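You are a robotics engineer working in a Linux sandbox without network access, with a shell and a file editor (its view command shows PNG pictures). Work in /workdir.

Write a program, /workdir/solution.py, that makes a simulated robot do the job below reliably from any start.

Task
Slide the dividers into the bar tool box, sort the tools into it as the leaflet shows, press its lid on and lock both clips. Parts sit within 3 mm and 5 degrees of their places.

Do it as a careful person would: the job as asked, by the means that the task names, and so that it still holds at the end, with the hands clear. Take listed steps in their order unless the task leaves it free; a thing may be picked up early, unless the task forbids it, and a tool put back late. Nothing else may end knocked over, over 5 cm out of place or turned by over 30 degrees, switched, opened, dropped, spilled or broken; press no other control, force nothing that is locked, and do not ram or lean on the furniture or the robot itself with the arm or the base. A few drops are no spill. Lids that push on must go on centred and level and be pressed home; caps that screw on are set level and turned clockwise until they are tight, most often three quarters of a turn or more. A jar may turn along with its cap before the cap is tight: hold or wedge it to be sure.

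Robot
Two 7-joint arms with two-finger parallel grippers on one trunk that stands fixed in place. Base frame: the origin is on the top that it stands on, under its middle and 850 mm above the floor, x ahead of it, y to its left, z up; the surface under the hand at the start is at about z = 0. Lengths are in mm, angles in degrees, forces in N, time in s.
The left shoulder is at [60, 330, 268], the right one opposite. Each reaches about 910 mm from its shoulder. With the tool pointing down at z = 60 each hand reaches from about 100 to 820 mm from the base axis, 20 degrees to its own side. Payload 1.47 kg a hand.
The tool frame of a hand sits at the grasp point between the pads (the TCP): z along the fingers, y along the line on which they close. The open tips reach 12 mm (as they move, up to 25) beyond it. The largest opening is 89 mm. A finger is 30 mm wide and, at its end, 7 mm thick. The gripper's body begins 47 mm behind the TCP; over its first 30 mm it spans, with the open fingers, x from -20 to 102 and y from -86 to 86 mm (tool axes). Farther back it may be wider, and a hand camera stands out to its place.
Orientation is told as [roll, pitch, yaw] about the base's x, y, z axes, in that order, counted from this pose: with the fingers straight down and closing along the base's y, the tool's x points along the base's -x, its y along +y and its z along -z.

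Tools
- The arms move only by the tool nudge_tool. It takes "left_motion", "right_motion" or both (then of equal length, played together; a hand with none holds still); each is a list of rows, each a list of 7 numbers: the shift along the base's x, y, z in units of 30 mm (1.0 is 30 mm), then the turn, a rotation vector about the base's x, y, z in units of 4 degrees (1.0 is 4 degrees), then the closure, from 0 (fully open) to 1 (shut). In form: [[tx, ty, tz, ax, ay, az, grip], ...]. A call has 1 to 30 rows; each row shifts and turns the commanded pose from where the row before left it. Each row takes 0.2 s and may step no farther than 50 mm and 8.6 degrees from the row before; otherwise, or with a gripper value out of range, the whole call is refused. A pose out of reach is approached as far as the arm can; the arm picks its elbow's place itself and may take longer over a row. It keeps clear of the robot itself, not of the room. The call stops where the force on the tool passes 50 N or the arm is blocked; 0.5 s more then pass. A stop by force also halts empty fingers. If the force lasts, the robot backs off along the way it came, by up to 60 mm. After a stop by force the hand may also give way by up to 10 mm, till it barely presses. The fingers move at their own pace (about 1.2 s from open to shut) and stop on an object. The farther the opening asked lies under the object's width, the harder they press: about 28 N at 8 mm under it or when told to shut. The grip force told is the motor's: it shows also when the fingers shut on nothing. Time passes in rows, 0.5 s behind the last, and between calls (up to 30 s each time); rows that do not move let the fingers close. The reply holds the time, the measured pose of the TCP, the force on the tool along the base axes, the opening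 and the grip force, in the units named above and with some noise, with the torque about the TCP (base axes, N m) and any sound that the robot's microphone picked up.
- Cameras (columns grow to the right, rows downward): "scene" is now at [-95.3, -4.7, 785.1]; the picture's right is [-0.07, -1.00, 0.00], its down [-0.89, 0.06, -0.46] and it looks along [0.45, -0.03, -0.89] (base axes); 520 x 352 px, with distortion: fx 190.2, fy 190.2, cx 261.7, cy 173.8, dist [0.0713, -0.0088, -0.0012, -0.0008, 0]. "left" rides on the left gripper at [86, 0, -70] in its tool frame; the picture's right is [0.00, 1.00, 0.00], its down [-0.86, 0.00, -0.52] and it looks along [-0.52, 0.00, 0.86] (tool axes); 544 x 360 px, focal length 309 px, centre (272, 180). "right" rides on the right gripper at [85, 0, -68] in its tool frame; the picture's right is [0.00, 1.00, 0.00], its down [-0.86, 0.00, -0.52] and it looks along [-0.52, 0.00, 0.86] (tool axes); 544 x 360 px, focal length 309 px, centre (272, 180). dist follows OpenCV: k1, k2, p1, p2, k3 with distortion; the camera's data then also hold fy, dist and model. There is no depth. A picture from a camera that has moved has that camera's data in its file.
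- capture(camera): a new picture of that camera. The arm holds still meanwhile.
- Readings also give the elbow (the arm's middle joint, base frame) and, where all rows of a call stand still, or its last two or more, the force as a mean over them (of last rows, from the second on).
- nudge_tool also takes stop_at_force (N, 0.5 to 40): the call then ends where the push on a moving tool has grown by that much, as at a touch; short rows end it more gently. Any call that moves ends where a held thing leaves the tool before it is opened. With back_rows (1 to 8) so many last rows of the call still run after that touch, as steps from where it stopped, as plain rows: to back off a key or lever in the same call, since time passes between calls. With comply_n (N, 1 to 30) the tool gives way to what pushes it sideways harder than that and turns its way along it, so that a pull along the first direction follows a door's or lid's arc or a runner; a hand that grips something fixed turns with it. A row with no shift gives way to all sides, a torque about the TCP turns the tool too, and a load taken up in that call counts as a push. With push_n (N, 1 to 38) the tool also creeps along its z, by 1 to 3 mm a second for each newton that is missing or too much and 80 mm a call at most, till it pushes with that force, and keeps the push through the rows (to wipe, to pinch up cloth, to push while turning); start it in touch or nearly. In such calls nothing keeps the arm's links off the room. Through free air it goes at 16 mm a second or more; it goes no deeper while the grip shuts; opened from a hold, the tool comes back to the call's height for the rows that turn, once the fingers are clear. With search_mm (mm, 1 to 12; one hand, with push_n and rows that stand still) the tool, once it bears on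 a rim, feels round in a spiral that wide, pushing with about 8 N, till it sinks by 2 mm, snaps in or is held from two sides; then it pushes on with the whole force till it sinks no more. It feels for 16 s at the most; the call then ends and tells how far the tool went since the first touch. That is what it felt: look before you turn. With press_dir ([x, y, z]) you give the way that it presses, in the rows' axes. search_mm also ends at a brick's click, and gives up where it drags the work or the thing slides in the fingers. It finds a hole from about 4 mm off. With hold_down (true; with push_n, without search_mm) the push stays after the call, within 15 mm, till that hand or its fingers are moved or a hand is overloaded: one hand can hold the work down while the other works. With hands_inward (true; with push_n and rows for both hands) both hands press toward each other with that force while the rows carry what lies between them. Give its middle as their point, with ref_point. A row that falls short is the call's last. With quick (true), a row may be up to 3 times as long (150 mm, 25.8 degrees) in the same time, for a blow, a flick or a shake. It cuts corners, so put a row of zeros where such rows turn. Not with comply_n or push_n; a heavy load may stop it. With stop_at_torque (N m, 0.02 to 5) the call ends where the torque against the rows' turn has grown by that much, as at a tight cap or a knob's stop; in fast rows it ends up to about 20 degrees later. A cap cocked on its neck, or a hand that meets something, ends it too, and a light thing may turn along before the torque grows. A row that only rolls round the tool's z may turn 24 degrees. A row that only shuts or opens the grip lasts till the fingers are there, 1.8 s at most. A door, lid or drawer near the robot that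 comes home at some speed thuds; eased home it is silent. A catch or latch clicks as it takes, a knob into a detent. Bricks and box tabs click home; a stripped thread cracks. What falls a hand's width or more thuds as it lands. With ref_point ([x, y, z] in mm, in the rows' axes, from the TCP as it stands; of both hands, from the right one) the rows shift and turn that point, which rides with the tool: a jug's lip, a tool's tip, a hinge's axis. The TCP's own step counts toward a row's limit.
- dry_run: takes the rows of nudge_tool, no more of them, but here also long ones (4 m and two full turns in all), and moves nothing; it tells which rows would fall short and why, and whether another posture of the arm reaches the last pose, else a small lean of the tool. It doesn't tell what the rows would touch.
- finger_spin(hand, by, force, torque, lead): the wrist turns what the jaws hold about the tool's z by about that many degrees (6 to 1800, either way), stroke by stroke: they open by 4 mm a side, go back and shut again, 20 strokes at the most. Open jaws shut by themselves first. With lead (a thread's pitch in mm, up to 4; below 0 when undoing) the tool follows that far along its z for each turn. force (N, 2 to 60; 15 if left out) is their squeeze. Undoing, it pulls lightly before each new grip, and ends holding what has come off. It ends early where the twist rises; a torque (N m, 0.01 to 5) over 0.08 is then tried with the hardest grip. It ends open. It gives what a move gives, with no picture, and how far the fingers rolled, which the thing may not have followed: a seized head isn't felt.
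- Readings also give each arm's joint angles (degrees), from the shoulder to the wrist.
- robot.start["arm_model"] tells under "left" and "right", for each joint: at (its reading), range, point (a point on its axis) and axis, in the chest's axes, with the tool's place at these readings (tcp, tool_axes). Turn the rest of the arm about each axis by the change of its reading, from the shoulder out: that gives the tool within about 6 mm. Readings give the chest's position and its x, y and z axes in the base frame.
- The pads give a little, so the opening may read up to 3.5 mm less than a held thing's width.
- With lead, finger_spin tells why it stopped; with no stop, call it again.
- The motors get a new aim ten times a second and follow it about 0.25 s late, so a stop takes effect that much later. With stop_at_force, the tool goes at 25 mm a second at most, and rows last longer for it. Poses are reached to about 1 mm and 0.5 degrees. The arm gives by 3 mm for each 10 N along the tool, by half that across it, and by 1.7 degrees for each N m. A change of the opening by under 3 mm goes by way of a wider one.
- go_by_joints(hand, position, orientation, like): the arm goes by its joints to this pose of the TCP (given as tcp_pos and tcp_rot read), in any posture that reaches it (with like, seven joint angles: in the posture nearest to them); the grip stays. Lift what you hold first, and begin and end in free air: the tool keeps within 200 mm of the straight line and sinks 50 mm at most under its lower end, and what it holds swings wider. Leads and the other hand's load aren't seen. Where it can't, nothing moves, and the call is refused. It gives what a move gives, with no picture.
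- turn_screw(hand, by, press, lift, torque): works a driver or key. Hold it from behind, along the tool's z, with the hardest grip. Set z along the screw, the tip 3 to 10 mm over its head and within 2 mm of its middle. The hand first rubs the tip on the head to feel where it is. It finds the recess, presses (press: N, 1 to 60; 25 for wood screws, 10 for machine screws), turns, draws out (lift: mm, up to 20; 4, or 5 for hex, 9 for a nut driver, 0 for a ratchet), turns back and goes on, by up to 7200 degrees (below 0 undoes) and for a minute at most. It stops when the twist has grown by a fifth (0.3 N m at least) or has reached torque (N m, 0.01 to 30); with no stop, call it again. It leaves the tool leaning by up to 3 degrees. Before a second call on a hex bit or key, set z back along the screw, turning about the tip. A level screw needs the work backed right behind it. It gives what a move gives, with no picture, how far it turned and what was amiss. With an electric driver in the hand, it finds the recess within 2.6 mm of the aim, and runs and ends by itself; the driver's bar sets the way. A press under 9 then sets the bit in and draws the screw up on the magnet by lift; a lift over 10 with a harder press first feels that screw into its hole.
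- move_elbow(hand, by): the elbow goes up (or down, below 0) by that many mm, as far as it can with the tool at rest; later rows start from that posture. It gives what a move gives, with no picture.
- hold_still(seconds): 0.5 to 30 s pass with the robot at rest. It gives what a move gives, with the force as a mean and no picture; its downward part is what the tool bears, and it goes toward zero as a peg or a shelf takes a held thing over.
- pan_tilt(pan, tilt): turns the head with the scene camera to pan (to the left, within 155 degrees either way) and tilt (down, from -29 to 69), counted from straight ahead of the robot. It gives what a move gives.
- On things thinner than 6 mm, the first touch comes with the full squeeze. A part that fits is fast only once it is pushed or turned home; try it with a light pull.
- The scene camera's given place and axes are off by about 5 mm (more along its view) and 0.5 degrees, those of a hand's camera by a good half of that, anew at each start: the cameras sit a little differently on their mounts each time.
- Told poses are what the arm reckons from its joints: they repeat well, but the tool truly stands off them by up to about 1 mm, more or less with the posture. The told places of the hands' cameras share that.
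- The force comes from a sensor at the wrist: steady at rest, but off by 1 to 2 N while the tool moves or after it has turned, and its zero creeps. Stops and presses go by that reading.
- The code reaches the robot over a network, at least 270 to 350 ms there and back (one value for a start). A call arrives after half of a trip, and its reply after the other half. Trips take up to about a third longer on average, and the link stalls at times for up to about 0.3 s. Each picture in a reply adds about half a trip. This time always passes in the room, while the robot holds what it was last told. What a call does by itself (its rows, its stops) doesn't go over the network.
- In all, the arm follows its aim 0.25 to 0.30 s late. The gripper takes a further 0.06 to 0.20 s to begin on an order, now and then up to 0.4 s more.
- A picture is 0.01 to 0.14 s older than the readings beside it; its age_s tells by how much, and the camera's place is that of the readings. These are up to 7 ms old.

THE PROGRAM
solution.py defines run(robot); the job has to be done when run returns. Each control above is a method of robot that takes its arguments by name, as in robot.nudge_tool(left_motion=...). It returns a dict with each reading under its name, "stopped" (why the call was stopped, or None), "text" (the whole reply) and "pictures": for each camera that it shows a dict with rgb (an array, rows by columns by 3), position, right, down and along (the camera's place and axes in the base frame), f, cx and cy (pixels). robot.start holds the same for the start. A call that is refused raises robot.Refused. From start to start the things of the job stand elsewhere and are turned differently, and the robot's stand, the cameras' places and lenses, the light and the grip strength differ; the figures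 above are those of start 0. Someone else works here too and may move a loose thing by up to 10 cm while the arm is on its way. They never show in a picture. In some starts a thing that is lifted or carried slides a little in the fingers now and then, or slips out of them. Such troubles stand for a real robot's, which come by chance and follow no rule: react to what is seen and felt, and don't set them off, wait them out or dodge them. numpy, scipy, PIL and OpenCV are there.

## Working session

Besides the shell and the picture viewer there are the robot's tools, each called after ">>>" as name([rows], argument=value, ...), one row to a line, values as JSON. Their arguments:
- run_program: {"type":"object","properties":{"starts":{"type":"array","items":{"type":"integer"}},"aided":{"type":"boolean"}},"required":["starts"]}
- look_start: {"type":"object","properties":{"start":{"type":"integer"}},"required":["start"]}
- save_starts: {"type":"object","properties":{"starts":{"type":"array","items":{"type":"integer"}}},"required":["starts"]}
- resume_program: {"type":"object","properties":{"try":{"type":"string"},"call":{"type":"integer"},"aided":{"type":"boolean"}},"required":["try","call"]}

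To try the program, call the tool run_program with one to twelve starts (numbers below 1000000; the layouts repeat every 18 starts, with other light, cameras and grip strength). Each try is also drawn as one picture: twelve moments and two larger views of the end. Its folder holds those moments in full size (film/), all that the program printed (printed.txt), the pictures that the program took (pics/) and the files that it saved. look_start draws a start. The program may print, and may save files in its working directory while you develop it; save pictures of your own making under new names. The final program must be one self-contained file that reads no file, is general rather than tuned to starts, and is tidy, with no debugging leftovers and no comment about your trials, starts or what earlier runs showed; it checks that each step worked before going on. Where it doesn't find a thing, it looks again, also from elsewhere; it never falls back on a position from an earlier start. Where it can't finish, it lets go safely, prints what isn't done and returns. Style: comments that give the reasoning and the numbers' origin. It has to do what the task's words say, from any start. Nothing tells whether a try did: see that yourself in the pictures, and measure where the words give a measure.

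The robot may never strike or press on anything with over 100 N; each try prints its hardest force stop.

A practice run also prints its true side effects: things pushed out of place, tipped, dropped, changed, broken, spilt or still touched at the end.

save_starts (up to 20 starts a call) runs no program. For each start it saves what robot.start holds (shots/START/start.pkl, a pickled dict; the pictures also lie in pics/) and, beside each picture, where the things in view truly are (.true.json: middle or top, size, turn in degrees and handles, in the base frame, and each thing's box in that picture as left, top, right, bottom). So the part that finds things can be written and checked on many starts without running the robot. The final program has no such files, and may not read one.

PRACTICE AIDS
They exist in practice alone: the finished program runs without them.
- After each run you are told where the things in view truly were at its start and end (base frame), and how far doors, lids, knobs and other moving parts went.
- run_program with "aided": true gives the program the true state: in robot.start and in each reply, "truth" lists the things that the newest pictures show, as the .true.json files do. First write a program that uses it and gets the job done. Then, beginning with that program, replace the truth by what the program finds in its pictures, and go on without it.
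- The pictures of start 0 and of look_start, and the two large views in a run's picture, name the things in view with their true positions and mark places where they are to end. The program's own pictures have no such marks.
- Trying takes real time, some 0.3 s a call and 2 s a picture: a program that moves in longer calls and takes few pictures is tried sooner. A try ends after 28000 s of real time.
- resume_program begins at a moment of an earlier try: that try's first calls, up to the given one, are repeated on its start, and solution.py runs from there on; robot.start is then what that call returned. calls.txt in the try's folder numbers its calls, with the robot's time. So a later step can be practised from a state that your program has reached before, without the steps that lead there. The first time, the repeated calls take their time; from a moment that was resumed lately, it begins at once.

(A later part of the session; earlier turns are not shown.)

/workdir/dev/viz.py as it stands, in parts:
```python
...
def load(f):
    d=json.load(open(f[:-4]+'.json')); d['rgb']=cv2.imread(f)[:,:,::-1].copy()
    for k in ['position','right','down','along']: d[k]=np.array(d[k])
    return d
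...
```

>>> run_program(starts=[0,1,2,9,11,14], aided=true)

```text
start 0: the program ran to its end; ended at 178 s after 105 calls; force stops 0; side effects: none; picture: runs/006_start0/film.png
truly, at the start (base frame, mm): bar tool box middle [333.0, -66.0, 43.0], turned -90.0 degrees; long divider middle [345.0, 371.0, 34.0], turned 0.0 degrees; cross divider middle [420.0, 331.0, 34.0], turned 0.0 degrees; cross divider middle [270.0, 331.0, 34.0], turned 0.0 degrees; short divider middle [250.0, 291.0, 34.0], turned 0.0 degrees; sticker roll middle [270.0, 237.0, 26.0], turned -90.0 degrees; spare charger middle [511.0, 55.0, 29.0], turned 47.0 degrees; cased whisk middle [564.0, 282.0, 53.0], turned -8.0 degrees; straw bundle middle [336.0, -253.0, 15.0], turned -5.0 degrees; straw bundle middle [319.0, -290.0, 15.0], turned -5.0 degrees; small measuring cup middle [87.0, 31.0, 24.0], turned -180.0 degrees; small measuring cup middle [301.0, 447.0, 24.0], turned 71.0 degrees; small measuring cup middle [461.0, 136.0, 30.0], turned -79.0 degrees; tool box lid middle [314.0, -410.0, 24.0], turned -5.0 degrees; right lid clip middle [333.0, -204.0, 58.0], turned to 149.5 degrees (shut 0.0, open 150.0); tool box leaflet middle [666.0, -37.0, 133.0], turned -91.0 degrees
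truly, at the end (base frame, mm): bar tool box middle [333.0, -66.0, 43.0], turned -90.0 degrees; long divider middle [345.0, 371.0, 34.0], turned 0.0 degrees; cross divider middle [420.0, 331.0, 34.0], turned 0.0 degrees; cross divider middle [270.0, 331.0, 34.0], turned 0.0 degrees; short divider middle [250.0, 291.0, 34.0], turned 0.0 degrees; sticker roll middle [270.0, 237.0, 26.0], turned -90.0 degrees; spare charger middle [511.0, 55.0, 29.0], turned 47.0 degrees; cased whisk middle [564.0, 282.0, 53.0], turned -8.0 degrees; straw bundle middle [336.0, -253.0, 15.0], turned -5.0 degrees; straw bundle middle [319.0, -290.0, 15.0], turned -5.0 degrees; small measuring cup middle [87.0, 31.0, 24.0], turned -180.0 degrees; small measuring cup middle [461.0, 136.0, 30.0], turned -79.0 degrees; tool box lid middle [314.0, -410.0, 24.0], turned -5.0 degrees; water pitcher lid middle [616.0, 488.0, 288.0], turned -111.0 degrees; water pitcher middle [599.0, 494.0, 150.0], turned -111.0 degrees; right tool tray middle [317.0, -374.0, 5.0], turned -95.0 degrees
truly, parts that move: right lid clip turns from 0 (shut) to 150 (open) degrees: 149.5 at the start, 149.5 to 149.5 on the way, 149.5 at the end; left lid clip turns from 0 (shut) to 150 (open) degrees: 149.5 at the start, 149.5 to 149.5 on the way, 149.5 at the end

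start 1: the program ran to its end; ended at 173 s after 105 calls; force stops 0; side effects: none; picture: runs/006_start1/film.png
truly, at the start (base frame, mm): bar tool box middle [243.0, -99.0, 43.0], turned -4.0 degrees; long divider middle [345.0, 371.0, 34.0], turned 0.0 degrees; cross divider middle [420.0, 331.0, 34.0], turned 0.0 degrees; cross divider middle [270.0, 331.0, 34.0], turned 0.0 degrees; short divider middle [250.0, 291.0, 34.0], turned 0.0 degrees; sticker roll middle [116.0, 70.0, 20.0], turned 76.0 degrees; spare charger middle [267.0, 152.0, 35.0], turned -72.0 degrees; cased whisk middle [278.0, 489.0, 53.0], turned 59.0 degrees; straw bundle middle [433.0, -101.0, 9.0], turned -93.0 degrees; straw bundle middle [368.0, -292.0, 15.0], turned -4.0 degrees; small measuring cup middle [99.0, 206.0, 24.0], turned -113.0 degrees; small measuring cup middle [386.0, 55.0, 24.0], turned -8.0 degrees; small measuring cup middle [424.0, 237.0, 30.0], turned -102.0 degrees; tool box lid middle [365.0, -412.0, 24.0], turned -4.0 degrees; right lid clip middle [381.0, -108.0, 58.0], turned to 149.6 degrees (shut 0.0, open 150.0); tool box leaflet middle [624.0, 7.0, 133.0], turned -93.0 degrees
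truly, at the end (base frame, mm): bar tool box middle [243.0, -99.0, 43.0], turned -4.0 degrees; long divider middle [345.0, 371.0, 34.0], turned 0.0 degrees; cross divider middle [420.0, 331.0, 34.0], turned 0.0 degrees; cross divider middle [270.0, 331.0, 34.0], turned 0.0 degrees; short divider middle [250.0, 291.0, 34.0], turned 0.0 degrees; sticker roll middle [116.0, 70.0, 20.0], turned 76.0 degrees; spare charger middle [267.0, 152.0, 35.0], turned -72.0 degrees; cased whisk middle [278.0, 489.0, 53.0], turned 59.0 degrees; straw bundle middle [433.0, -101.0, 9.0], turned -93.0 degrees; straw bundle middle [368.0, -292.0, 15.0], turned -4.0 degrees; small measuring cup middle [99.0, 206.0, 24.0], turned -113.0 degrees; small measuring cup middle [386.0, 55.0, 24.0], turned -8.0 degrees; small measuring cup middle [424.0, 237.0, 30.0], turned -102.0 degrees; tool box lid middle [365.0, -412.0, 24.0], turned -4.0 degrees; water pitcher lid middle [616.0, 488.0, 288.0], turned -111.0 degrees; water pitcher middle [599.0, 494.0, 150.0], turned -111.0 degrees
truly, parts that move: right lid clip turns from 0 (shut) to 150 (open) degrees: 149.6 at the start, 149.6 to 149.6 on the way, 149.6 at the end; left lid clip turns from 0 (shut) to 150 (open) degrees: 149.6 at the start, 149.6 to 149.6 on the way, 149.6 at the end

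start 2: the program ran to its end; ended at 166 s after 99 calls; force stops 0; side effects: none; picture: runs/006_start2/film.png
truly, at the start (base frame, mm): bar tool box middle [310.0, -167.0, 43.0], turned -84.0 degrees; long divider middle [357.0, 286.0, 34.0], turned 1.0 degrees; cross divider middle [432.0, 247.0, 34.0], turned 1.0 degrees; cross divider middle [282.0, 245.0, 34.0], turned 1.0 degrees; short divider middle [262.0, 205.0, 34.0], turned 1.0 degrees; sticker roll middle [146.0, 170.0, 20.0], turned -56.0 degrees; spare charger middle [101.0, -58.0, 29.0], turned -84.0 degrees; cased whisk middle [377.0, 183.0, 59.0], turned 7.0 degrees; straw bundle middle [326.0, -348.0, 15.0], turned -1.0 degrees; straw bundle middle [312.0, -385.0, 15.0], turned -1.0 degrees; small measuring cup middle [273.0, 53.0, 30.0], turned 41.0 degrees; small measuring cup middle [477.0, 52.0, 30.0], turned -110.0 degrees; small measuring cup middle [507.0, -116.0, 24.0], turned 1.0 degrees; tool box lid middle [316.0, -505.0, 24.0], turned -1.0 degrees; tool box leaflet middle [681.0, -99.0, 133.0], turned -92.0 degrees; left lid clip middle [295.0, -29.0, 58.0], turned to 149.5 degrees (shut 0.0, open 150.0)
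truly, at the end (base frame, mm): bar tool box middle [310.0, -167.0, 43.0], turned -84.0 degrees; long divider middle [357.0, 286.0, 34.0], turned 1.0 degrees; cross divider middle [432.0, 247.0, 34.0], turned 1.0 degrees; cross divider middle [282.0, 245.0, 34.0], turned 1.0 degrees; short divider middle [262.0, 205.0, 34.0], turned 1.0 degrees; sticker roll middle [146.0, 170.0, 20.0], turned -56.0 degrees; spare charger middle [101.0, -58.0, 29.0], turned -84.0 degrees; cased whisk middle [377.0, 183.0, 59.0], turned 7.0 degrees; straw bundle middle [326.0, -348.0, 15.0], turned -1.0 degrees; straw bundle middle [312.0, -385.0, 15.0], turned -1.0 degrees; small measuring cup middle [273.0, 53.0, 30.0], turned 41.0 degrees; small measuring cup middle [477.0, 52.0, 30.0], turned -110.0 degrees; small measuring cup middle [507.0, -116.0, 24.0], turned 1.0 degrees; tool box lid middle [316.0, -505.0, 24.0], turned -1.0 degrees; water pitcher lid middle [616.0, 388.0, 288.0], turned -111.0 degrees; right tool tray middle [317.0, -469.0, 5.0], turned -91.0 degrees
truly, parts that move: left lid clip turns from 0 (shut) to 150 (open) degrees: 149.5 at the start, 149.5 to 149.5 on the way, 149.5 at the end; right lid clip turns from 0 (shut) to 150 (open) degrees: 149.5 at the start, 149.5 to 149.5 on the way, 149.5 at the end

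start 9: the program ran to its end; ended at 173 s after 105 calls; force stops 0; side effects: none; picture: runs/006_start9/film.png
truly, at the start (base frame, mm): bar tool box middle [379.0, -60.0, 43.0], turned 18.0 degrees; long divider middle [364.0, 355.0, 34.0], turned -3.0 degrees; cross divider middle [437.0, 311.0, 34.0], turned -3.0 degrees; cross divider middle [287.0, 319.0, 34.0], turned -3.0 degrees; short divider middle [265.0, 280.0, 34.0], turned -3.0 degrees; sticker roll middle [22.0, 197.0, 20.0], turned -141.0 degrees; spare charger middle [353.0, 444.0, 29.0], turned 155.0 degrees; cased whisk middle [135.0, 104.0, 53.0], turned -67.0 degrees; straw bundle middle [385.0, -243.0, 15.0], turned -2.0 degrees; straw bundle middle [370.0, -280.0, 15.0], turned -2.0 degrees; small measuring cup middle [248.0, 147.0, 30.0], turned -113.0 degrees; small measuring cup middle [343.0, 142.0, 30.0], turned -88.0 degrees; small measuring cup middle [444.0, 224.0, 30.0], turned -150.0 degrees; tool box lid middle [372.0, -401.0, 24.0], turned -2.0 degrees; water pitcher lid middle [616.0, 488.0, 288.0], turned -111.0 degrees; right lid clip middle [511.0, -17.0, 58.0], turned to 149.6 degrees (shut 0.0, open 150.0)
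truly, at the end (base frame, mm): bar tool box middle [379.0, -60.0, 43.0], turned 18.0 degrees; long divider middle [364.0, 355.0, 34.0], turned -3.0 degrees; cross divider middle [437.0, 311.0, 34.0], turned -3.0 degrees; cross divider middle [287.0, 319.0, 34.0], turned -3.0 degrees; short divider middle [265.0, 280.0, 34.0], turned -3.0 degrees; sticker roll middle [22.0, 197.0, 20.0], turned -141.0 degrees; spare charger middle [353.0, 444.0, 29.0], turned 155.0 degrees; cased whisk middle [135.0, 104.0, 53.0], turned -67.0 degrees; straw bundle middle [385.0, -243.0, 15.0], turned -2.0 degrees; straw bundle middle [370.0, -280.0, 15.0], turned -2.0 degrees; small measuring cup middle [248.0, 147.0, 30.0], turned -113.0 degrees; small measuring cup middle [343.0, 142.0, 30.0], turned -88.0 degrees; small measuring cup middle [444.0, 224.0, 30.0], turned -150.0 degrees; tool box lid middle [372.0, -401.0, 24.0], turned -2.0 degrees; water pitcher lid middle [616.0, 488.0, 288.0], turned -111.0 degrees; water pitcher middle [599.0, 494.0, 150.0], turned -111.0 degrees
truly, parts that move: right lid clip turns from 0 (shut) to 150 (open) degrees: 149.6 at the start, 149.6 to 149.6 on the way, 149.6 at the end; left lid clip turns from 0 (shut) to 150 (open) degrees: 149.6 at the start, 149.6 to 149.6 on the way, 149.6 at the end

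start 11: the program ran to its end; ended at 179 s after 105 calls; force stops 0; side effects: none; picture: runs/006_start11/film.png
truly, at the start (base frame, mm): bar tool box middle [217.0, -91.0, 43.0], turned -96.0 degrees; long divider middle [307.0, 336.0, 34.0], turned 1.0 degrees; cross divider middle [383.0, 298.0, 34.0], turned 1.0 degrees; cross divider middle [233.0, 294.0, 34.0], turned 1.0 degrees; short divider middle [214.0, 254.0, 34.0], turned 1.0 degrees; sticker roll middle [110.0, 206.0, 20.0], turned 0.0 degrees; spare charger middle [388.0, 136.0, 35.0], turned 149.0 degrees; cased whisk middle [400.0, -48.0, 53.0], turned -71.0 degrees; straw bundle middle [285.0, -302.0, 15.0], turned 2.0 degrees; straw bundle middle [272.0, -340.0, 15.0], turned 2.0 degrees; small measuring cup middle [228.0, 114.0, 30.0], turned 14.0 degrees; small measuring cup middle [434.0, 245.0, 30.0], turned 74.0 degrees; small measuring cup middle [313.0, 124.0, 30.0], turned -128.0 degrees; tool box lid middle [282.0, -460.0, 24.0], turned 2.0 degrees; tool box leaflet middle [591.0, -80.0, 133.0], turned -93.0 degrees; water pitcher lid middle [566.0, 438.0, 288.0], turned -111.0 degrees
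truly, at the end (base frame, mm): bar tool box middle [217.0, -91.0, 43.0], turned -96.0 degrees; long divider middle [307.0, 336.0, 34.0], turned 1.0 degrees; cross divider middle [383.0, 298.0, 34.0], turned 1.0 degrees; cross divider middle [233.0, 294.0, 34.0], turned 1.0 degrees; short divider middle [214.0, 254.0, 34.0], turned 1.0 degrees; sticker roll middle [110.0, 206.0, 20.0], turned 0.0 degrees; spare charger middle [388.0, 136.0, 35.0], turned 149.0 degrees; cased whisk middle [400.0, -48.0, 53.0], turned -71.0 degrees; straw bundle middle [285.0, -302.0, 15.0], turned 2.0 degrees; straw bundle middle [272.0, -340.0, 15.0], turned 2.0 degrees; small measuring cup middle [228.0, 114.0, 30.0], turned 14.0 degrees; small measuring cup middle [434.0, 245.0, 30.0], turned 74.0 degrees; small measuring cup middle [313.0, 124.0, 30.0], turned -128.0 degrees; tool box lid middle [282.0, -460.0, 24.0], turned 2.0 degrees; water pitcher lid middle [566.0, 438.0, 288.0], turned -111.0 degrees; water pitcher middle [549.0, 444.0, 150.0], turned -111.0 degrees
truly, parts that move: right lid clip turns from 0 (shut) to 150 (open) degrees: 149.6 at the start, 149.6 to 149.6 on the way, 149.6 at the end; left lid clip turns from 0 (shut) to 150 (open) degrees: 149.6 at the start, 149.6 to 149.6 on the way, 149.6 at the end

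start 14: the program ran to its end; ended at 178 s after 103 calls; force stops 0; side effects: none; picture: runs/006_start14/film.png
truly, at the start (base frame, mm): bar tool box middle [203.0, -126.0, 43.0], turned -177.0 degrees; long divider middle [295.0, 321.0, 34.0], turned 0.0 degrees; cross divider middle [370.0, 281.0, 34.0], turned 0.0 degrees; cross divider middle [220.0, 281.0, 34.0], turned 0.0 degrees; short divider middle [200.0, 241.0, 34.0], turned 0.0 degrees; sticker roll middle [193.0, 158.0, 26.0], turned 34.0 degrees; spare charger middle [392.0, -69.0, 29.0], turned -75.0 degrees; cased whisk middle [28.0, 203.0, 53.0], turned 99.0 degrees; straw bundle middle [293.0, -274.0, 15.0], turned -2.0 degrees; straw bundle middle [278.0, -311.0, 15.0], turned -2.0 degrees; small measuring cup middle [235.0, 390.0, 24.0], turned -37.0 degrees; small measuring cup middle [182.0, 25.0, 24.0], turned -92.0 degrees; small measuring cup middle [427.0, 215.0, 30.0], turned 139.0 degrees; tool box lid middle [279.0, -431.0, 24.0], turned -2.0 degrees; left lid clip middle [341.0, -118.0, 58.0], turned to 149.6 degrees (shut 0.0, open 150.0); tool box leaflet middle [596.0, -122.0, 133.0], turned -90.0 degrees
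truly, at the end (base frame, mm): bar tool box middle [203.0, -126.0, 43.0], turned -177.0 degrees; long divider middle [295.0, 321.0, 34.0], turned 0.0 degrees; cross divider middle [370.0, 281.0, 34.0], turned 0.0 degrees; cross divider middle [220.0, 281.0, 34.0], turned 0.0 degrees; short divider middle [200.0, 241.0, 34.0], turned 0.0 degrees; sticker roll middle [193.0, 158.0, 26.0], turned 34.0 degrees; spare charger middle [392.0, -69.0, 29.0], turned -75.0 degrees; cased whisk middle [28.0, 203.0, 53.0], turned 99.0 degrees; straw bundle middle [293.0, -274.0, 15.0], turned -2.0 degrees; straw bundle middle [278.0, -311.0, 15.0], turned -2.0 degrees; small measuring cup middle [182.0, 25.0, 24.0], turned -92.0 degrees; small measuring cup middle [427.0, 215.0, 30.0], turned 139.0 degrees; tool box lid middle [279.0, -431.0, 24.0], turned -2.0 degrees; water pitcher lid middle [566.0, 438.0, 288.0], turned -111.0 degrees; water pitcher middle [549.0, 444.0, 150.0], turned -111.0 degrees; right tool tray middle [280.0, -395.0, 5.0], turned -92.0 degrees
truly, parts that move: left lid clip turns from 0 (shut) to 150 (open) degrees: 149.6 at the start, 149.6 to 149.6 on the way, 149.6 at the end; right lid clip turns from 0 (shut) to 150 (open) degrees: 149.6 at the start, 149.6 to 149.6 on the way, 149.6 at the end
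```

```bash
cd /workdir/runs; ls; grep -a "real\|REFU\|no ik" */log.txt; tail -22 *6_start0/log.txt | sed 's/T \[.*w / w /' | cut -c1-200
```

```text
002_start0
003_start0
004_start0
005_start10
006_start0
006_start1
006_start11
006_start14
006_start2
006_start9
006_start0/log.txt:no ik cal
006_start0/log.txt:real 176.37590384483337
006_start1/log.txt:no ik cal
006_start1/log.txt:real 175.2846441268921
006_start11/log.txt:no ik cal
006_start11/log.txt:real 177.4140477180481
006_start14/log.txt:REFUSED left [ 207. -195.  230.] [ 72.  14.   3.  99.  -1.  67. -12.] it found no way there; nothing moved
006_start14/log.txt:no ik cal
006_start14/log.txt:real 182.6868178844452
006_start2/log.txt:no ik cal
006_start2/log.txt:no ik cal
006_start2/log.txt:no ik cal
006_start2/log.txt:real 152.91827964782715
006_start9/log.txt:no ik cal
006_start9/log.txt:real 161.75067162513733
108.5 right jgo [191. -81. 345.] [   0.   11. -160.] want [ 66. -45.   2. 137.  -7.  81.  48.] None -> [190.7, -80.6, 344.9] [0.0, 11.5, -159.8] F [0.8, 0.6, -0.1]  w 88.9 0.0 q [67.4, -45.7, 1.4, 137
114.8 right jgo [296. -66. 226.] [  0.  31. 180.] want [ 64.  -5.   9. 129. 142. -52. -84.] None -> [295.4, -66.5, 226.2] [-0.1, 31.1, 179.8] F [0.5, 0.7, -0.1]  w 88.9 0.0 q [65.1, -4.8, 8.1, 129.4, 
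120.8 right jgo [402. -66. 230.] [  0.   0. 180.] want [ 50.  -7. -12. 124.  -2.  63.  39.] None -> [402.7, -66.0, 230.1] [-0.3, 0.2, -179.9] F [0.8, 0.5, 0.1]  w 88.9 0.0 q [43.0, -7.2, -5.2, 124.6, 
125.5 right jgo [333.   3. 230.] [  0.   0. -90.] want [ 54.  -7.  -3. 125.  -0.  63. -39.] None -> [332.6, 3.6, 229.5] [0.2, 0.1, -89.7] F [0.8, 0.3, 0.0]  w 88.9 0.2 q [52.0, -7.4, -1.1, 124.8, -0.3
129.3 right jgo [543. -48. 296.] [   0.   31. -150.] want [ 25.  -5.   6. 123.   1.  30.   0.] None -> [542.9, -47.9, 296.3] [-0.1, 31.1, -149.8] F [0.6, 0.8, 0.4]  w 88.9 0.0 q [24.8, -4.6, 5.4, 123.
133.4 right jgo [575.  28. 315.] [ -0.  11. -90.] want [ 31.  26.   1.  70.   9.  78. -60.] None -> [574.7, 27.9, 314.5] [0.2, 11.3, -89.7] F [0.8, 0.3, 0.2]  w 88.9 0.1 q [30.0, 26.1, 1.8, 70.0, 8.9,
137.4 right jgo [467.  33. 330.] [  0.   0. -30.] want [  40.   14.    2.   83.   -0.   83. -108.] None -> [466.3, 33.8, 330.4] [0.1, 0.1, -30.1] F [0.4, 0.0, 0.1]  w 88.9 0.1 q [37.3, 13.6, 5.3, 83.2
144.8 right jgo [576. -36. 304.] [  0.  21. 100.] want [ 37.  35.   2.  57. -20.  98. 117.] None -> [576.2, -36.3, 304.0] [0.1, 21.0, 99.8] F [0.6, 0.6, -0.3]  w 88.9 0.0 q [37.4, 34.9, 0.3, 56.7, -18
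152.2 right jgo [474.   6. 261.] [  0. -24. -15.] want [  41.    3.    5.  113.  -26.   55. -105.] None -> [473.8, 5.9, 260.6] [0.2, -23.9, -15.3] F [0.1, -0.4, -0.5]  w 88.9 0.1 q [36.6, 2.6, 10.1, 1
155.8 right grip 50 -> [473.7, 6.2, 260.7] [0.2, -23.9, -15.3] F [0.1, -0.2, -0.6]  w 50.2 0.1 q [36.6, 2.6, 10.1, 113.3, -26.3, 55.1, -104.6]
159.5 right grip 12 -> [473.7, 6.2, 260.7] [0.2, -23.9, -15.3] F [0.1, -0.3, -0.5]  w 12.2 0.0 q [36.6, 2.6, 10.1, 113.3, -26.3, 55.1, -104.6]
163.6 right grip 89 -> [473.7, 6.2, 260.7] [0.2, -23.9, -15.3] F [0.0, -0.2, -0.6]  w 88.9 0.1 q [36.6, 2.6, 10.1, 113.3, -26.3, 55.1, -104.6]
167.4 right jgo [ 380 -100  300] [  0.   0. 180.] want [ 37. -16.  -1. 122.  -0.  74.  36.] None -> [379.3, -99.9, 300.2] [0.0, 0.0, 179.8] F [0.9, 0.3, 0.3]  w 88.9 0.1 q [34.8, -16.6, 0.9, 122.1, 0.
168.7 right go [ 380 -100  250] -> [380.9, -99.9, 250.0] [0.1, -0.1, -179.6] F [1.0, 0.4, 0.6]  w 88.9 0.0 q [34.5, -15.0, 1.1, 128.8, 0.3, 66.3, 35.0]
169.8 right go [ 380 -100  250] -> [379.6, -100.1, 249.6] [0.1, -0.1, 179.9] F [0.8, 0.1, 0.2]  w 88.9 0.1 q [34.4, -15.2, 1.2, 129.1, 0.3, 66.2, 35.6]
170.9 right go [ 380 -100  250] -> [379.7, -100.1, 249.5] [0.1, -0.1, 179.9] F [0.8, 0.3, 0.4]  w 88.9 0.0 q [34.4, -15.2, 1.2, 129.1, 0.3, 66.2, 35.6]
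172.2 right rel [0 0 0] None -> [379.7, -100.1, 249.5] [0.1, -0.1, 179.9] F [0.8, 0.3, 0.3]  w 88.9 0.1 q [34.4, -15.2, 1.2, 129.1, 0.3, 66.2, 35.6]
173.3 right rel [0.4 0.  0. ] None -> [381.0, -100.1, 250.5] [0.1, -0.1, 179.9] F [0.8, 0.3, 0.2]  w 88.9 0.0 q [34.4, -15.1, 1.1, 128.8, 0.3, 66.4, 35.5]
174.4 right rel [0.4 0.  0. ] None -> [380.9, -100.0, 250.5] [0.1, -0.1, 179.9] F [0.7, 0.4, 0.1]  w 88.9 0.1 q [34.4, -15.1, 1.2, 128.8, 0.3, 66.4, 35.5]
175.4 right rel [0.4 0.  0. ] None -> [380.9, -100.0, 250.5] [0.1, -0.1, 179.9] F [0.8, 0.5, 0.2]  w 88.9 0.2 q [34.4, -15.1, 1.2, 128.8, 0.3, 66.4, 35.5]
178.1 right jgo [ 300 -600  380] [  0.   0. 132.] want [-47. -22.  -1. 113.  -0.  88.   0.] None -> [299.2, -599.9, 380.1] [-0.1, 0.0, 132.0] F [0.8, 0.5, 0.1]  w 88.9 0.0 q [-45.2, -21.8, -2.5, 113.5
real 176.37590384483337
```

```bash
cd /workdir/dev
python3 - <<'E'
import pickle,cv2,numpy as np
S=pickle.load(open('/workdir/runs/006_start14/shots.pkl','rb'))
ims=[cv2.resize(s['rgb'][:,:,::-1],(408,270),interpolation=cv2.INTER_AREA) for s in S[:24]]
cv2.imwrite('/tmp/a.png',np.vstack([np.hstack(ims[i:i+4]) for i in range(0,24,4)]))
print([round(float(abs(s['pose'][0]-s['pose0'][0]).max()),1) for s in S[1:]])
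E
```

```text
[0.2, 0.4, 0.3, 0.1, 0.0, 0.0, 0.2, 0.2, 0.2, 0.1, 0.0, 0.0, 0.0, 0.1, 0.3, 0.3, 0.1, 0.1, 0.2, 0.2, 0.3, 0.5, 0.4, 0.2, 0.0, 0.0]
```

View /tmp/a.png

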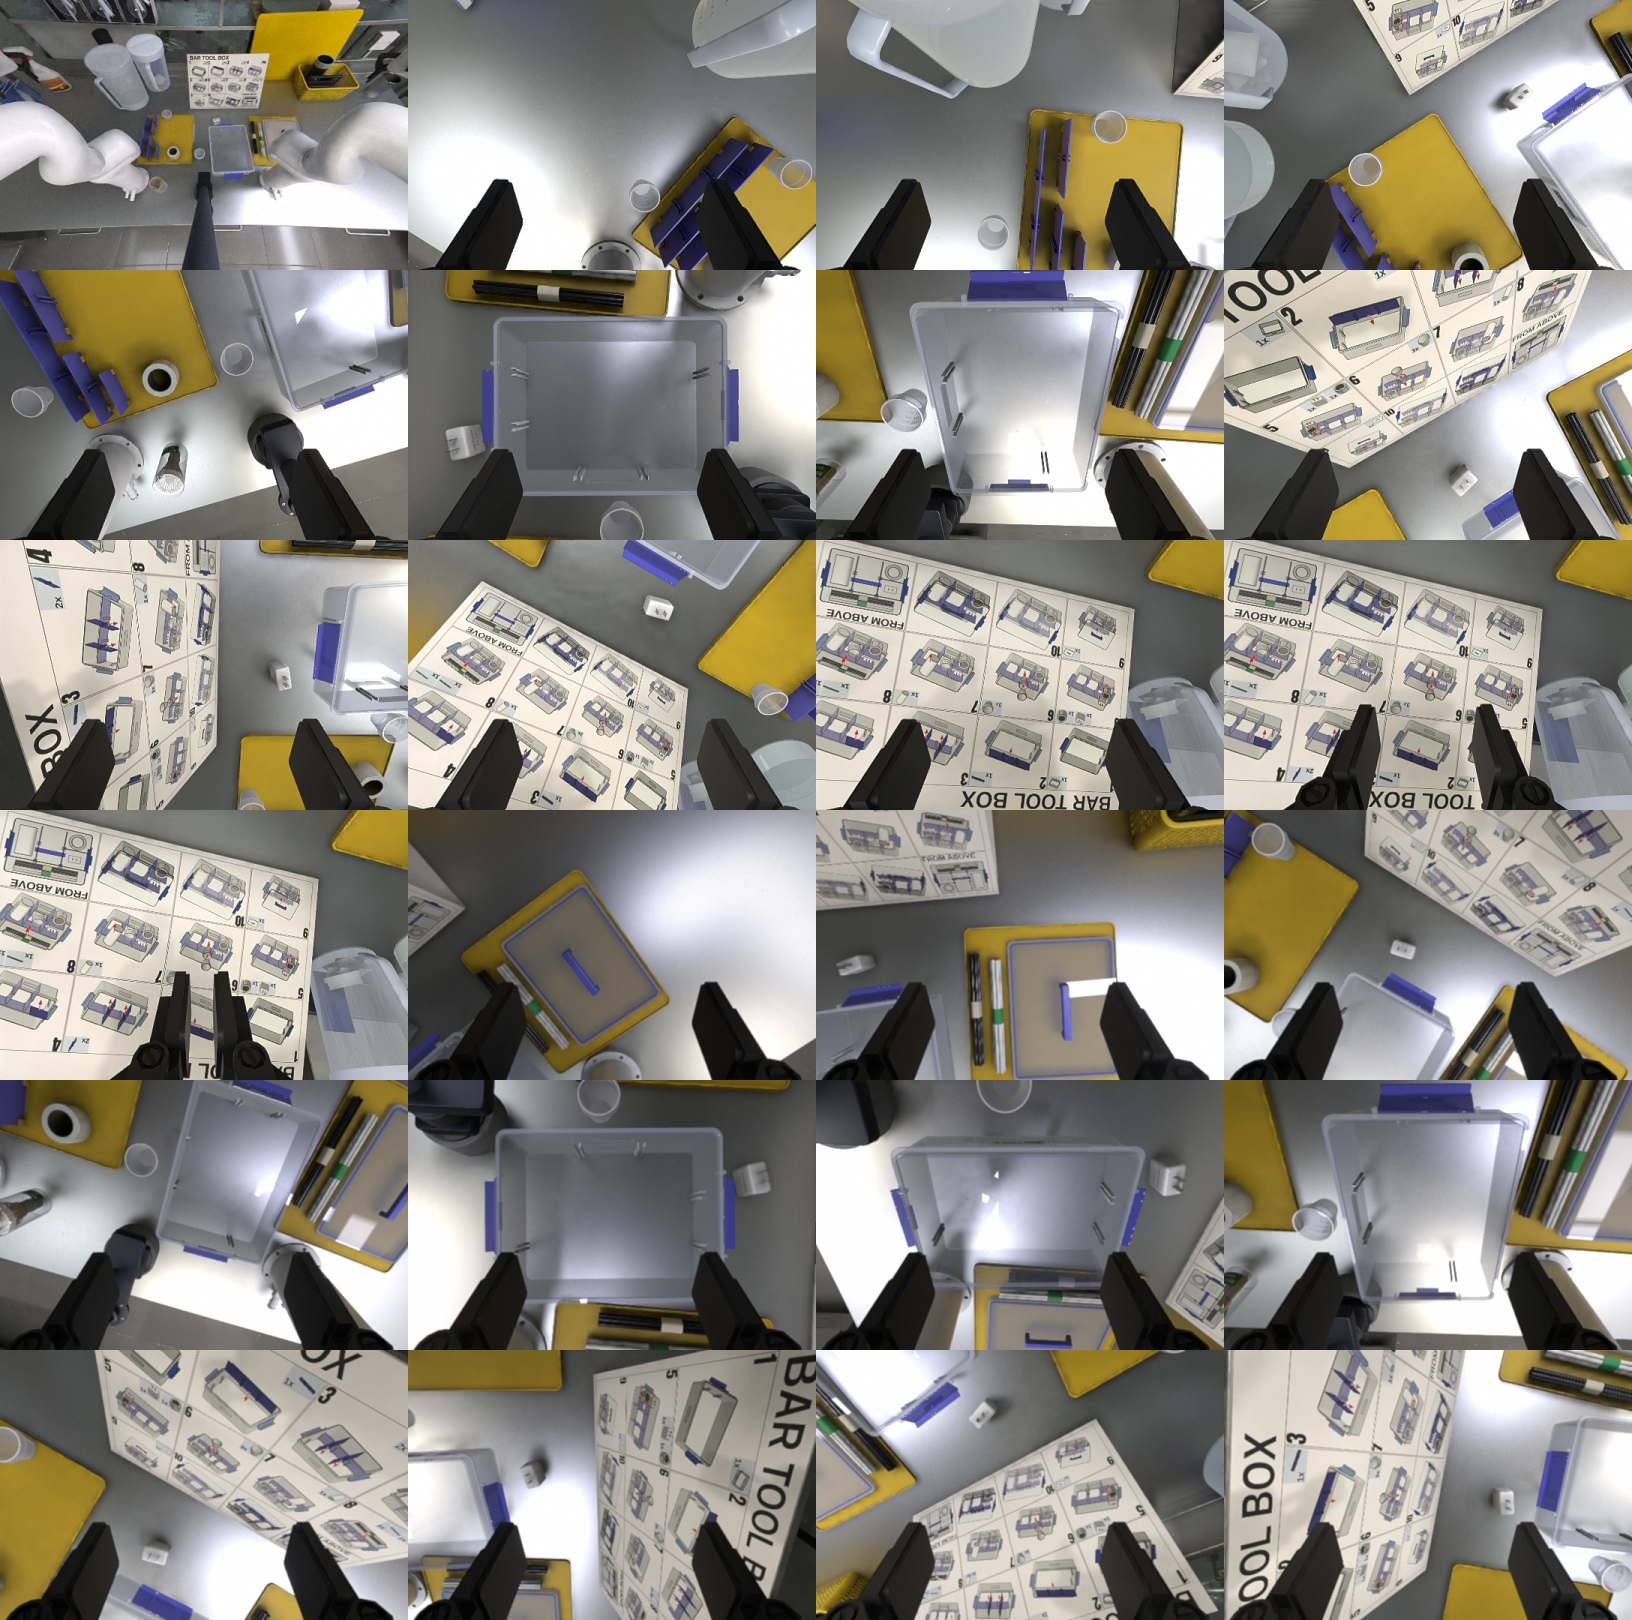

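```bash
cd /workdir/dev; cat > cal1.py <<'E'
import pickle,cv2,numpy as np,sys
from scipy.optimize import least_squares
from scipy.spatial.transform import Rotation as Rot
np.set_printoptions(precision=2,suppress=True,linewidth=200)
a=np.radians(31.13); C0=np.array([[0,1,0],[-np.cos(a),0,-np.sin(a)],[-np.sin(a),0,np.cos(a)]]).T; P0=np.array([86,0,-70.])
def cam(s,x,e=np.zeros(6)):
    p,R=s['pose']; R=Rot.from_rotvec(e[3:],degrees=True).as_matrix()@R; p=p+e[:3]
    return p+R@(P0+C0@x[:3]),R@C0@Rot.from_rotvec(x[3:6],degrees=True).as_matrix(),308.9*(1+x[6]/100)
def Hm(c,o,Rp):
    p,R,f=c; K=np.array([[f,0,271.5],[0,f,179.5],[0,0,1]])
    return K@R.T@np.c_[Rp[:,0],Rp[:,1],o-p]
def ap(H,P): return cv2.perspectiveTransform(np.asarray(P,float)[None],H)[0]
res={}
for d in sys.argv[1:]:
    S=pickle.load(open(d+'/shots.pkl','rb'))
    lf=[t for s in S for t in s['truth'] if t['name']=='tool box leaflet']
    if not lf:
        L=[t for s in S for t in s['truth'] if t['name']=='long divider'][0]; lf=[dict(centre=np.add(L['centre'],[300,-400,0]),yaw=-90)]
    lf=lf[0]
    Rz=Rot.from_euler('z',lf['yaw']+90,degrees=True).as_matrix()
    Rp=Rz@np.array([[0,-1,0],[-.454,0,-.891],[.891,0,-.454]]).T
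    o=np.array([*lf['centre'][:2],0])+Rz@[-96,0,0]+Rp@[-210,-297,0]
    V=[s for s in S if s['tag']=='cal' or (s['tag']=='fin' and s['w']>80)]
    sift=cv2.SIFT_create(); W=[]
    for s in V:
        g=cv2.cvtColor(s['rgb'],cv2.COLOR_RGB2GRAY); m=np.full(g.shape,255,np.uint8); m[215:,:185]=0; m[215:,360:]=0
        H=Hm(cam(s,np.zeros(7)),o,Rp)
        w=cv2.warpPerspective(g,H,(420,297),flags=cv2.WARP_INVERSE_MAP|cv2.INTER_CUBIC); wm=cv2.erode(cv2.warpPerspective(m,H,(420,297),flags=cv2.WARP_INVERSE_MAP|0),np.ones((9,9)))
        W.append((g,m,H,w,wm,*sift.detectAndCompute(w,wm)))
    r=max(range(len(V)),key=lambda i:len(W[i][5]) if V[i]['tag']=='fin' else 0); ref=W[r]
    def hp(w): w=w.astype(np.float32); w=cv2.GaussianBlur(w,(0,0),1)/(cv2.GaussianBlur(w,(0,0),6)+5); return np.clip(w*128,0,255).astype(np.uint8)
    pts=cv2.goodFeaturesToTrack(hp(ref[3]),200,.02,12,mask=cv2.erode(ref[4],np.ones((15,15))))
    obs=[]
    for i,w in enumerate(W):
        M=[m for m,n in cv2.BFMatcher().knnMatch(ref[6],w[6],k=2) if m.distance<.9*n.distance and np.hypot(*np.subtract(ref[5][m.queryIdx].pt,w[5][m.trainIdx].pt))<50] if w[6] is not None and len(w[6])>2 else []
        if len(M)<12: continue
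        G,inl=cv2.findHomography(np.float32([ref[5][m.queryIdx].pt for m in M]),np.float32([w[5][m.trainIdx].pt for m in M]),cv2.RANSAC,2)
        if inl.sum()<12: continue
        H=w[2]@G; w2=cv2.warpPerspective(w[0],H,(420,297),flags=cv2.WARP_INVERSE_MAP|cv2.INTER_CUBIC); m2=cv2.erode(cv2.warpPerspective(w[1],H,(420,297),flags=cv2.WARP_INVERSE_MAP|0),np.ones((25,25)))
        q,st,_=cv2.calcOpticalFlowPyrLK(hp(ref[3]),hp(w2),pts,None,winSize=(21,21),maxLevel=1)
        ok=(st[:,0]>0)&(m2[pts[:,0,1].astype(int),pts[:,0,0].astype(int)]>0)&(np.linalg.norm(q-pts,axis=2)[:,0]<3)
        uv=ap(H,q[ok,0]); Hh,_=cv2.findHomography(pts[ok,0].astype(float),uv,0)
        obs.append((V[i],pts[ok,0].astype(float),uv,np.median(np.linalg.norm(ap(Hh,pts[ok,0])-uv,axis=1))))
    print(d,[(ob[0]['hand'][0],len(ob[1]),round(ob[3],2)) for ob in obs].__repr__().replace('np.float64',''))
    for fw in (0.01,100):
      def F(x):
        Rq=Rp@Rot.from_rotvec(x[14:17],degrees=True).as_matrix(); oo=o+x[17:20]; A=np.array([[1+x[20]/400,x[21]/400,0],[0,1+x[22]/400,0],[x[23]/1e5,x[24]/1e5,1]])
        out=[x[[6,13]]*fw]
        for k,(s,P,uv,_) in enumerate(obs):
            e=x[25+6*k:31+6*k]
            out+=[(ap(Hm(cam(s,x[:7] if s['hand']=='left' else x[7:14],e),oo,Rq)@A,P)-uv).ravel()/.3,e[:3]/.4,e[3:]/.06]
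        return np.concatenate(out)
      sol=least_squares(F,np.zeros(25+6*len(obs)),loss='soft_l1',f_scale=3); x=sol.x; sd=np.sqrt(np.diag(np.linalg.pinv(sol.jac.T@sol.jac)))
      e=x[25:].reshape(-1,6)
      print('  L',x[:7],'R',x[7:14],'e',e[:,:3].std().round(2),e[:,3:].std().round(3),'cost',round(sol.cost))
    print('  sd',sd[:14]); res[d]=x[:14]
pickle.dump(res,open('cal1.pkl','wb'))
E
python3 cal1.py ../runs/006*
```

```text
../runs/006_start0 [('l', 132, (0.06)), ('l', 125, (0.06)), ('l', 137, (0.05)), ('l', 171, (0.0)), ('r', 120, (0.07)), ('r', 142, (0.07)), ('r', 131, (0.08)), ('r', 125, (0.06)), ('r', 150, (0.08))]
  L [-0.48  0.67  4.1   0.06 -0.3  -0.04 -0.02] R [ 1.41 -0.54 -6.98 -0.03 -0.3   0.36  0.01] e 0.22 0.023 cost 151
  L [-0.47  0.69  4.04  0.06 -0.3  -0.04 -0.  ] R [ 1.41 -0.54 -6.92 -0.03 -0.3   0.37  0.  ] e 0.22 0.023 cost 151
  sd [0.37 0.43 1.28 0.04 0.05 0.09 0.01 0.3  0.35 1.31 0.04 0.05 0.09 0.01]
../runs/006_start1 [('l', 125, (0.12)), ('l', 143, (0.11)), ('l', 128, (0.07)), ('l', 170, (0.0)), ('r', 128, (0.09)), ('r', 131, (0.08)), ('r', 141, (0.09)), ('r', 141, (0.07)), ('r', 145, (0.12))]
  L [ 0.89  1.25 -2.15  0.17 -0.   -0.27  0.03] R [-2.44  3.41  0.5  -0.18 -0.23  0.11  0.04] e 0.22 0.036 cost 132
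  L [ 0.9   1.26 -2.1   0.18 -0.01 -0.27  0.  ] R [-2.45  3.42  0.59 -0.18 -0.23  0.11  0.  ] e 0.22 0.036 cost 132
  sd [0.36 0.4  1.32 0.04 0.05 0.09 0.01 0.28 0.33 1.29 0.03 0.05 0.09 0.01]
../runs/006_start11 [('l', 119, (0.07)), ('l', 131, (0.06)), ('l', 130, (0.08)), ('l', 147, (0.09)), ('r', 112, (0.08)), ('r', 129, (0.09)), ('r', 115, (0.07)), ('r', 120, (0.08)), ('r', 157, (0.0))]
  L [ 0.69 -3.05 -6.92  0.03 -0.14  0.45 -0.14] R [ 0.96 -2.06  3.76 -0.18 -0.08  0.12 -0.04] e 0.21 0.031 cost 106
  L [ 0.66 -3.05 -7.19  0.02 -0.13  0.46 -0.  ] R [ 0.97 -2.07  3.76 -0.19 -0.09  0.13  0.  ] e 0.22 0.031 cost 106
  sd [0.37 0.41 1.31 0.04 0.05 0.09 0.01 0.28 0.35 1.26 0.03 0.05 0.09 0.01]
../runs/006_start14 [('l', 122, (0.08)), ('l', 117, (0.09)), ('l', 132, (0.09)), ('l', 139, (0.12)), ('r', 109, (0.1)), ('r', 125, (0.15)), ('r', 109, (0.07)), ('r', 122, (0.09)), ('r', 155, (0.0))]
  L [ 0.9  -0.76  1.31  0.04  0.09  0.01 -0.01] R [ 1.25  1.71 -5.18  0.3   0.1   0.15 -0.04] e 0.13 0.025 cost 186
  L [ 0.89 -0.78  1.32  0.03  0.1   0.01  0.  ] R [ 1.27  1.7  -5.29  0.3   0.1   0.15 -0.  ] e 0.13 0.025 cost 186
  sd [0.36 0.41 1.29 0.05 0.05 0.09 0.01 0.29 0.33 1.3  0.04 0.05 0.09 0.01]
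../runs/006_start2 [('l', 127, (0.15)), ('l', 148, (0.1)), ('r', 136, (0.1)), ('r', 128, (0.09)), ('r', 138, (0.08)), ('r', 132, (0.09)), ('r', 178, (0.0))]
  L [ 0.27 -1.2  -1.18  0.08  0.14 -0.47  0.25] R [ 1.67  1.9  -3.82  0.13  0.   -0.18  0.06] e 0.11 0.032 cost 125
  L [ 0.32 -1.28 -0.47  0.08  0.13 -0.48  0.  ] R [ 1.64  1.9  -3.67  0.14  0.01 -0.19 -0.  ] e 0.12 0.034 cost 126
  sd [0.41 0.48 1.63 0.06 0.07 0.1  0.01 0.3  0.34 1.75 0.03 0.05 0.1  0.01]
../runs/006_start9 [('l', 122, (0.1)), ('l', 140, (0.09)), ('l', 124, (0.08)), ('l', 171, (0.0)), ('r', 144, (0.08)), ('r', 124, (0.1)), ('r', 146, (0.1)), ('r', 139, (0.08)), ('r', 152, (0.12))]
  L [-2.46 -0.73 -1.19 -0.12  0.06 -0.02  0.04] R [-1.27 -5.25 -1.5  -0.12 -0.22 -0.19  0.05] e 0.11 0.032 cost 264
  L [-2.44 -0.72 -1.12 -0.12  0.05 -0.01  0.  ] R [-1.29 -5.24 -1.41 -0.12 -0.21 -0.19  0.  ] e 0.11 0.032 cost 264
  sd [0.36 0.41 1.29 0.05 0.05 0.09 0.01 0.29 0.34 1.28 0.03 0.05 0.09 0.01]
```

```bash
cd /workdir/dev; cat > cal2.py <<'E'
import pickle,cv2,numpy as np,sys
from scipy.optimize import least_squares
from scipy.ndimage import map_coordinates
from scipy.spatial.transform import Rotation as Rot
np.set_printoptions(precision=2,suppress=True,linewidth=200)
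a=np.radians(31.13); C0=np.array([[0,1,0],[-np.cos(a),0,-np.sin(a)],[-np.sin(a),0,np.cos(a)]]).T; P0=np.array([86,0,-70.])
cal=pickle.load(open('cal1.pkl','rb'))
def reach(w): return np.sqrt(54.7**2-(w/2-9)**2)-29.3
def proj(x,P):
    d=(P-P0-C0@x[:3])@(C0@Rot.from_rotvec(x[3:6],degrees=True).as_matrix()); return d[:,:2]/d[:,2:]*308.9+[271.5,179.5]
# edges: (x,t,h) ends, side
ED=[((-15,0,7),(-15,0,33),1),((11,0,0),(-10,0,0),1),((15,6.5,8.5),(15,6.5,4),1),((9,13,36),(9,13,22),1)]
N=[14,14,4,10]
def pts(w):
    P=[];D=[];I=[]
    for s in (1,-1):
        for k,(A,B,_) in enumerate(ED):
            A,B=[np.array([v[0],s*(w/2+v[1]),reach(w)-v[2]]) for v in (A,B)]
            t=np.linspace(0,1,N[k]); P.append(A+t[:,None]*(B-A)); D.append(np.tile(s*(B-A),(N[k],1))); I+=[(k,u) for u in t]
    return np.vstack(P),np.vstack(D),np.array(I)
def samp(im,uv): return map_coordinates(im,[uv[...,1],uv[...,0]],order=1,mode='nearest')
data=[]; viz=[]
for d in cal:
    S=pickle.load(open(d+'/shots.pkl','rb'))
    for hi,h in enumerate(['left','right']):
        V=[s for s in S if s['tag']=='fin' and s['hand']==h]
        G=[s['rgb'].astype(np.float32).mean(2) for s in V]
        sd=[]
        for g in G:
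            m=cv2.morphologyEx((g<.45*np.percentile(g,70)).astype(np.uint8),cv2.MORPH_OPEN,np.ones((5,5)))
            sd.append(cv2.distanceTransform(1-m,2,5)-cv2.distanceTransform(m,2,5))
        PP=[pts(s['w']) for s in V]
        x=least_squares(lambda x:np.concatenate([samp(q,proj(x,P[0])) for q,P in zip(sd,PP)]+[x[3:]/.1]),np.zeros(6),loss='soft_l1',f_scale=2,diff_step=None).x
        ob=[]
        for j,(g,(P,D,I)) in enumerate(zip(G,PP)):
            uv=proj(x,P); t=proj(x,P+D*.01)-uv; t/=np.linalg.norm(t,axis=1)[:,None]; n=np.c_[-t[:,1],t[:,0]]
            r=np.arange(-5,5.01,.25); pr=samp(g,uv[:,None]+r[None,:,None]*n[:,None])
            gr=np.gradient(cv2.GaussianBlur(pr,(13,1),2.5),axis=1); k=np.clip(gr[:,6:-6].argmax(1)+6,1,len(r)-2); i=np.arange(len(k))
            off=r[k]+.25*.5*(gr[i,k-1]-gr[i,k+1])/np.minimum(gr[i,k-1]-2*gr[i,k]+gr[i,k+1],-1e-6)
            ob.append((P,uv+off[:,None]*n,n,I,j))
            if len(data)==1:
                im=cv2.resize(V[j]['rgb'][:,:,::-1],None,fx=3,fy=3)
                for u,m in zip(uv,ob[-1][1]): cv2.circle(im,tuple((u*3+1).astype(int)),1,(0,0,255),-1); cv2.circle(im,tuple(np.clip(m*3+1,0,9999).astype(int)),1,(0,255,0),-1)
                viz.append(im[600:])
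        data.append((cal[d][hi*7:hi*7+6],x,ob))
cv2.imwrite('/tmp/a.png',np.vstack(viz[::2]))
# mean residual per edge & width under the leaflet calibration
M=np.zeros((3,4,2))
for j in range(3):
    for k in range(4):
        u=[];r=[]
        for c,x,ob in data:
            P,m,n,I,_=ob[j]; s=I[:,0]==k; u+=list(I[s,1]); r+=list(((m-proj(c,P))*n).sum(1)[s])
        u=np.array(u);r=np.array(r); M[j,k]=least_squares(lambda p:p[0]*(1-u)+p[1]*u-r,[0,0],loss='soft_l1',f_scale=.3).x
print(M.reshape(3,8))
for js in ([0,1,2],[0,2],[0]):
  E=[]
  for c,x,ob in data:
    def F(x): return np.concatenate([((m-proj(x,P))*n).sum(1)-M[j,I[:,0].astype(int),0]*(1-I[:,1])-M[j,I[:,0].astype(int),1]*I[:,1]-x[6] for P,m,n,I,j in ob if j in js]+[x[3:]*1.5])
    s=least_squares(F,np.r_[x,0],loss='cauchy',f_scale=.4); E.append(np.r_[s.x-np.r_[c,0],np.median(abs(s.fun))])
  if len(js)==3: print(np.array(E))
  print(js,np.std(E,0))
pickle.dump(data,open('cal2.pkl','wb'))
E
python3 cal2.py
```

```text
[[-0.99 -0.07 -2.1  -1.91  2.86  2.71  0.57  0.15]
 [-0.34 -0.49 -1.2  -0.97  2.09  1.9   1.31  0.82]
 [-0.02 -0.3  -0.68 -0.28  1.49  1.36  2.16  1.7 ]]
[[-0.65 -0.09 -0.53  0.05  0.12 -0.18  0.16  0.22]
 [-0.36  0.92 -1.62  0.62  0.1  -0.04  0.22  0.22]
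 [ 0.28 -0.2  -0.42 -0.19 -0.05  0.1  -0.22  0.12]
 [ 0.22 -0.78  1.24 -0.29 -0.11  0.05  0.05  0.14]
 [-0.23  0.81 -0.85  0.23  0.13 -0.1   0.09  0.13]
 [-0.28  1.74 -3.25  0.05  0.09  0.01 -0.12  0.24]
 [-0.13 -0.33  0.55 -0.2   0.07  0.09  0.07  0.12]
 [-0.09  0.28 -0.24  0.06  0.03 -0.07 -0.32  0.11]
 [ 0.2  -0.03  1.73  0.02  0.09  0.03 -0.36  0.14]
 [-0.22  0.09  1.63 -0.07  0.06  0.02 -0.17  0.12]
 [ 0.25 -0.01 -0.32  0.02 -0.06  0.04 -0.12  0.13]
 [ 0.16  0.05  0.2   0.11 -0.05  0.03  0.13  0.16]]
[0, 1, 2] [0.28 0.64 1.35 0.23 0.08 0.08 0.19 0.04]
[0, 2] [0.28 0.7  1.4  0.2  0.08 0.07 0.18 0.04]
[0] [0.33 0.68 1.4  0.19 0.08 0.08 0.19 0.04]
```

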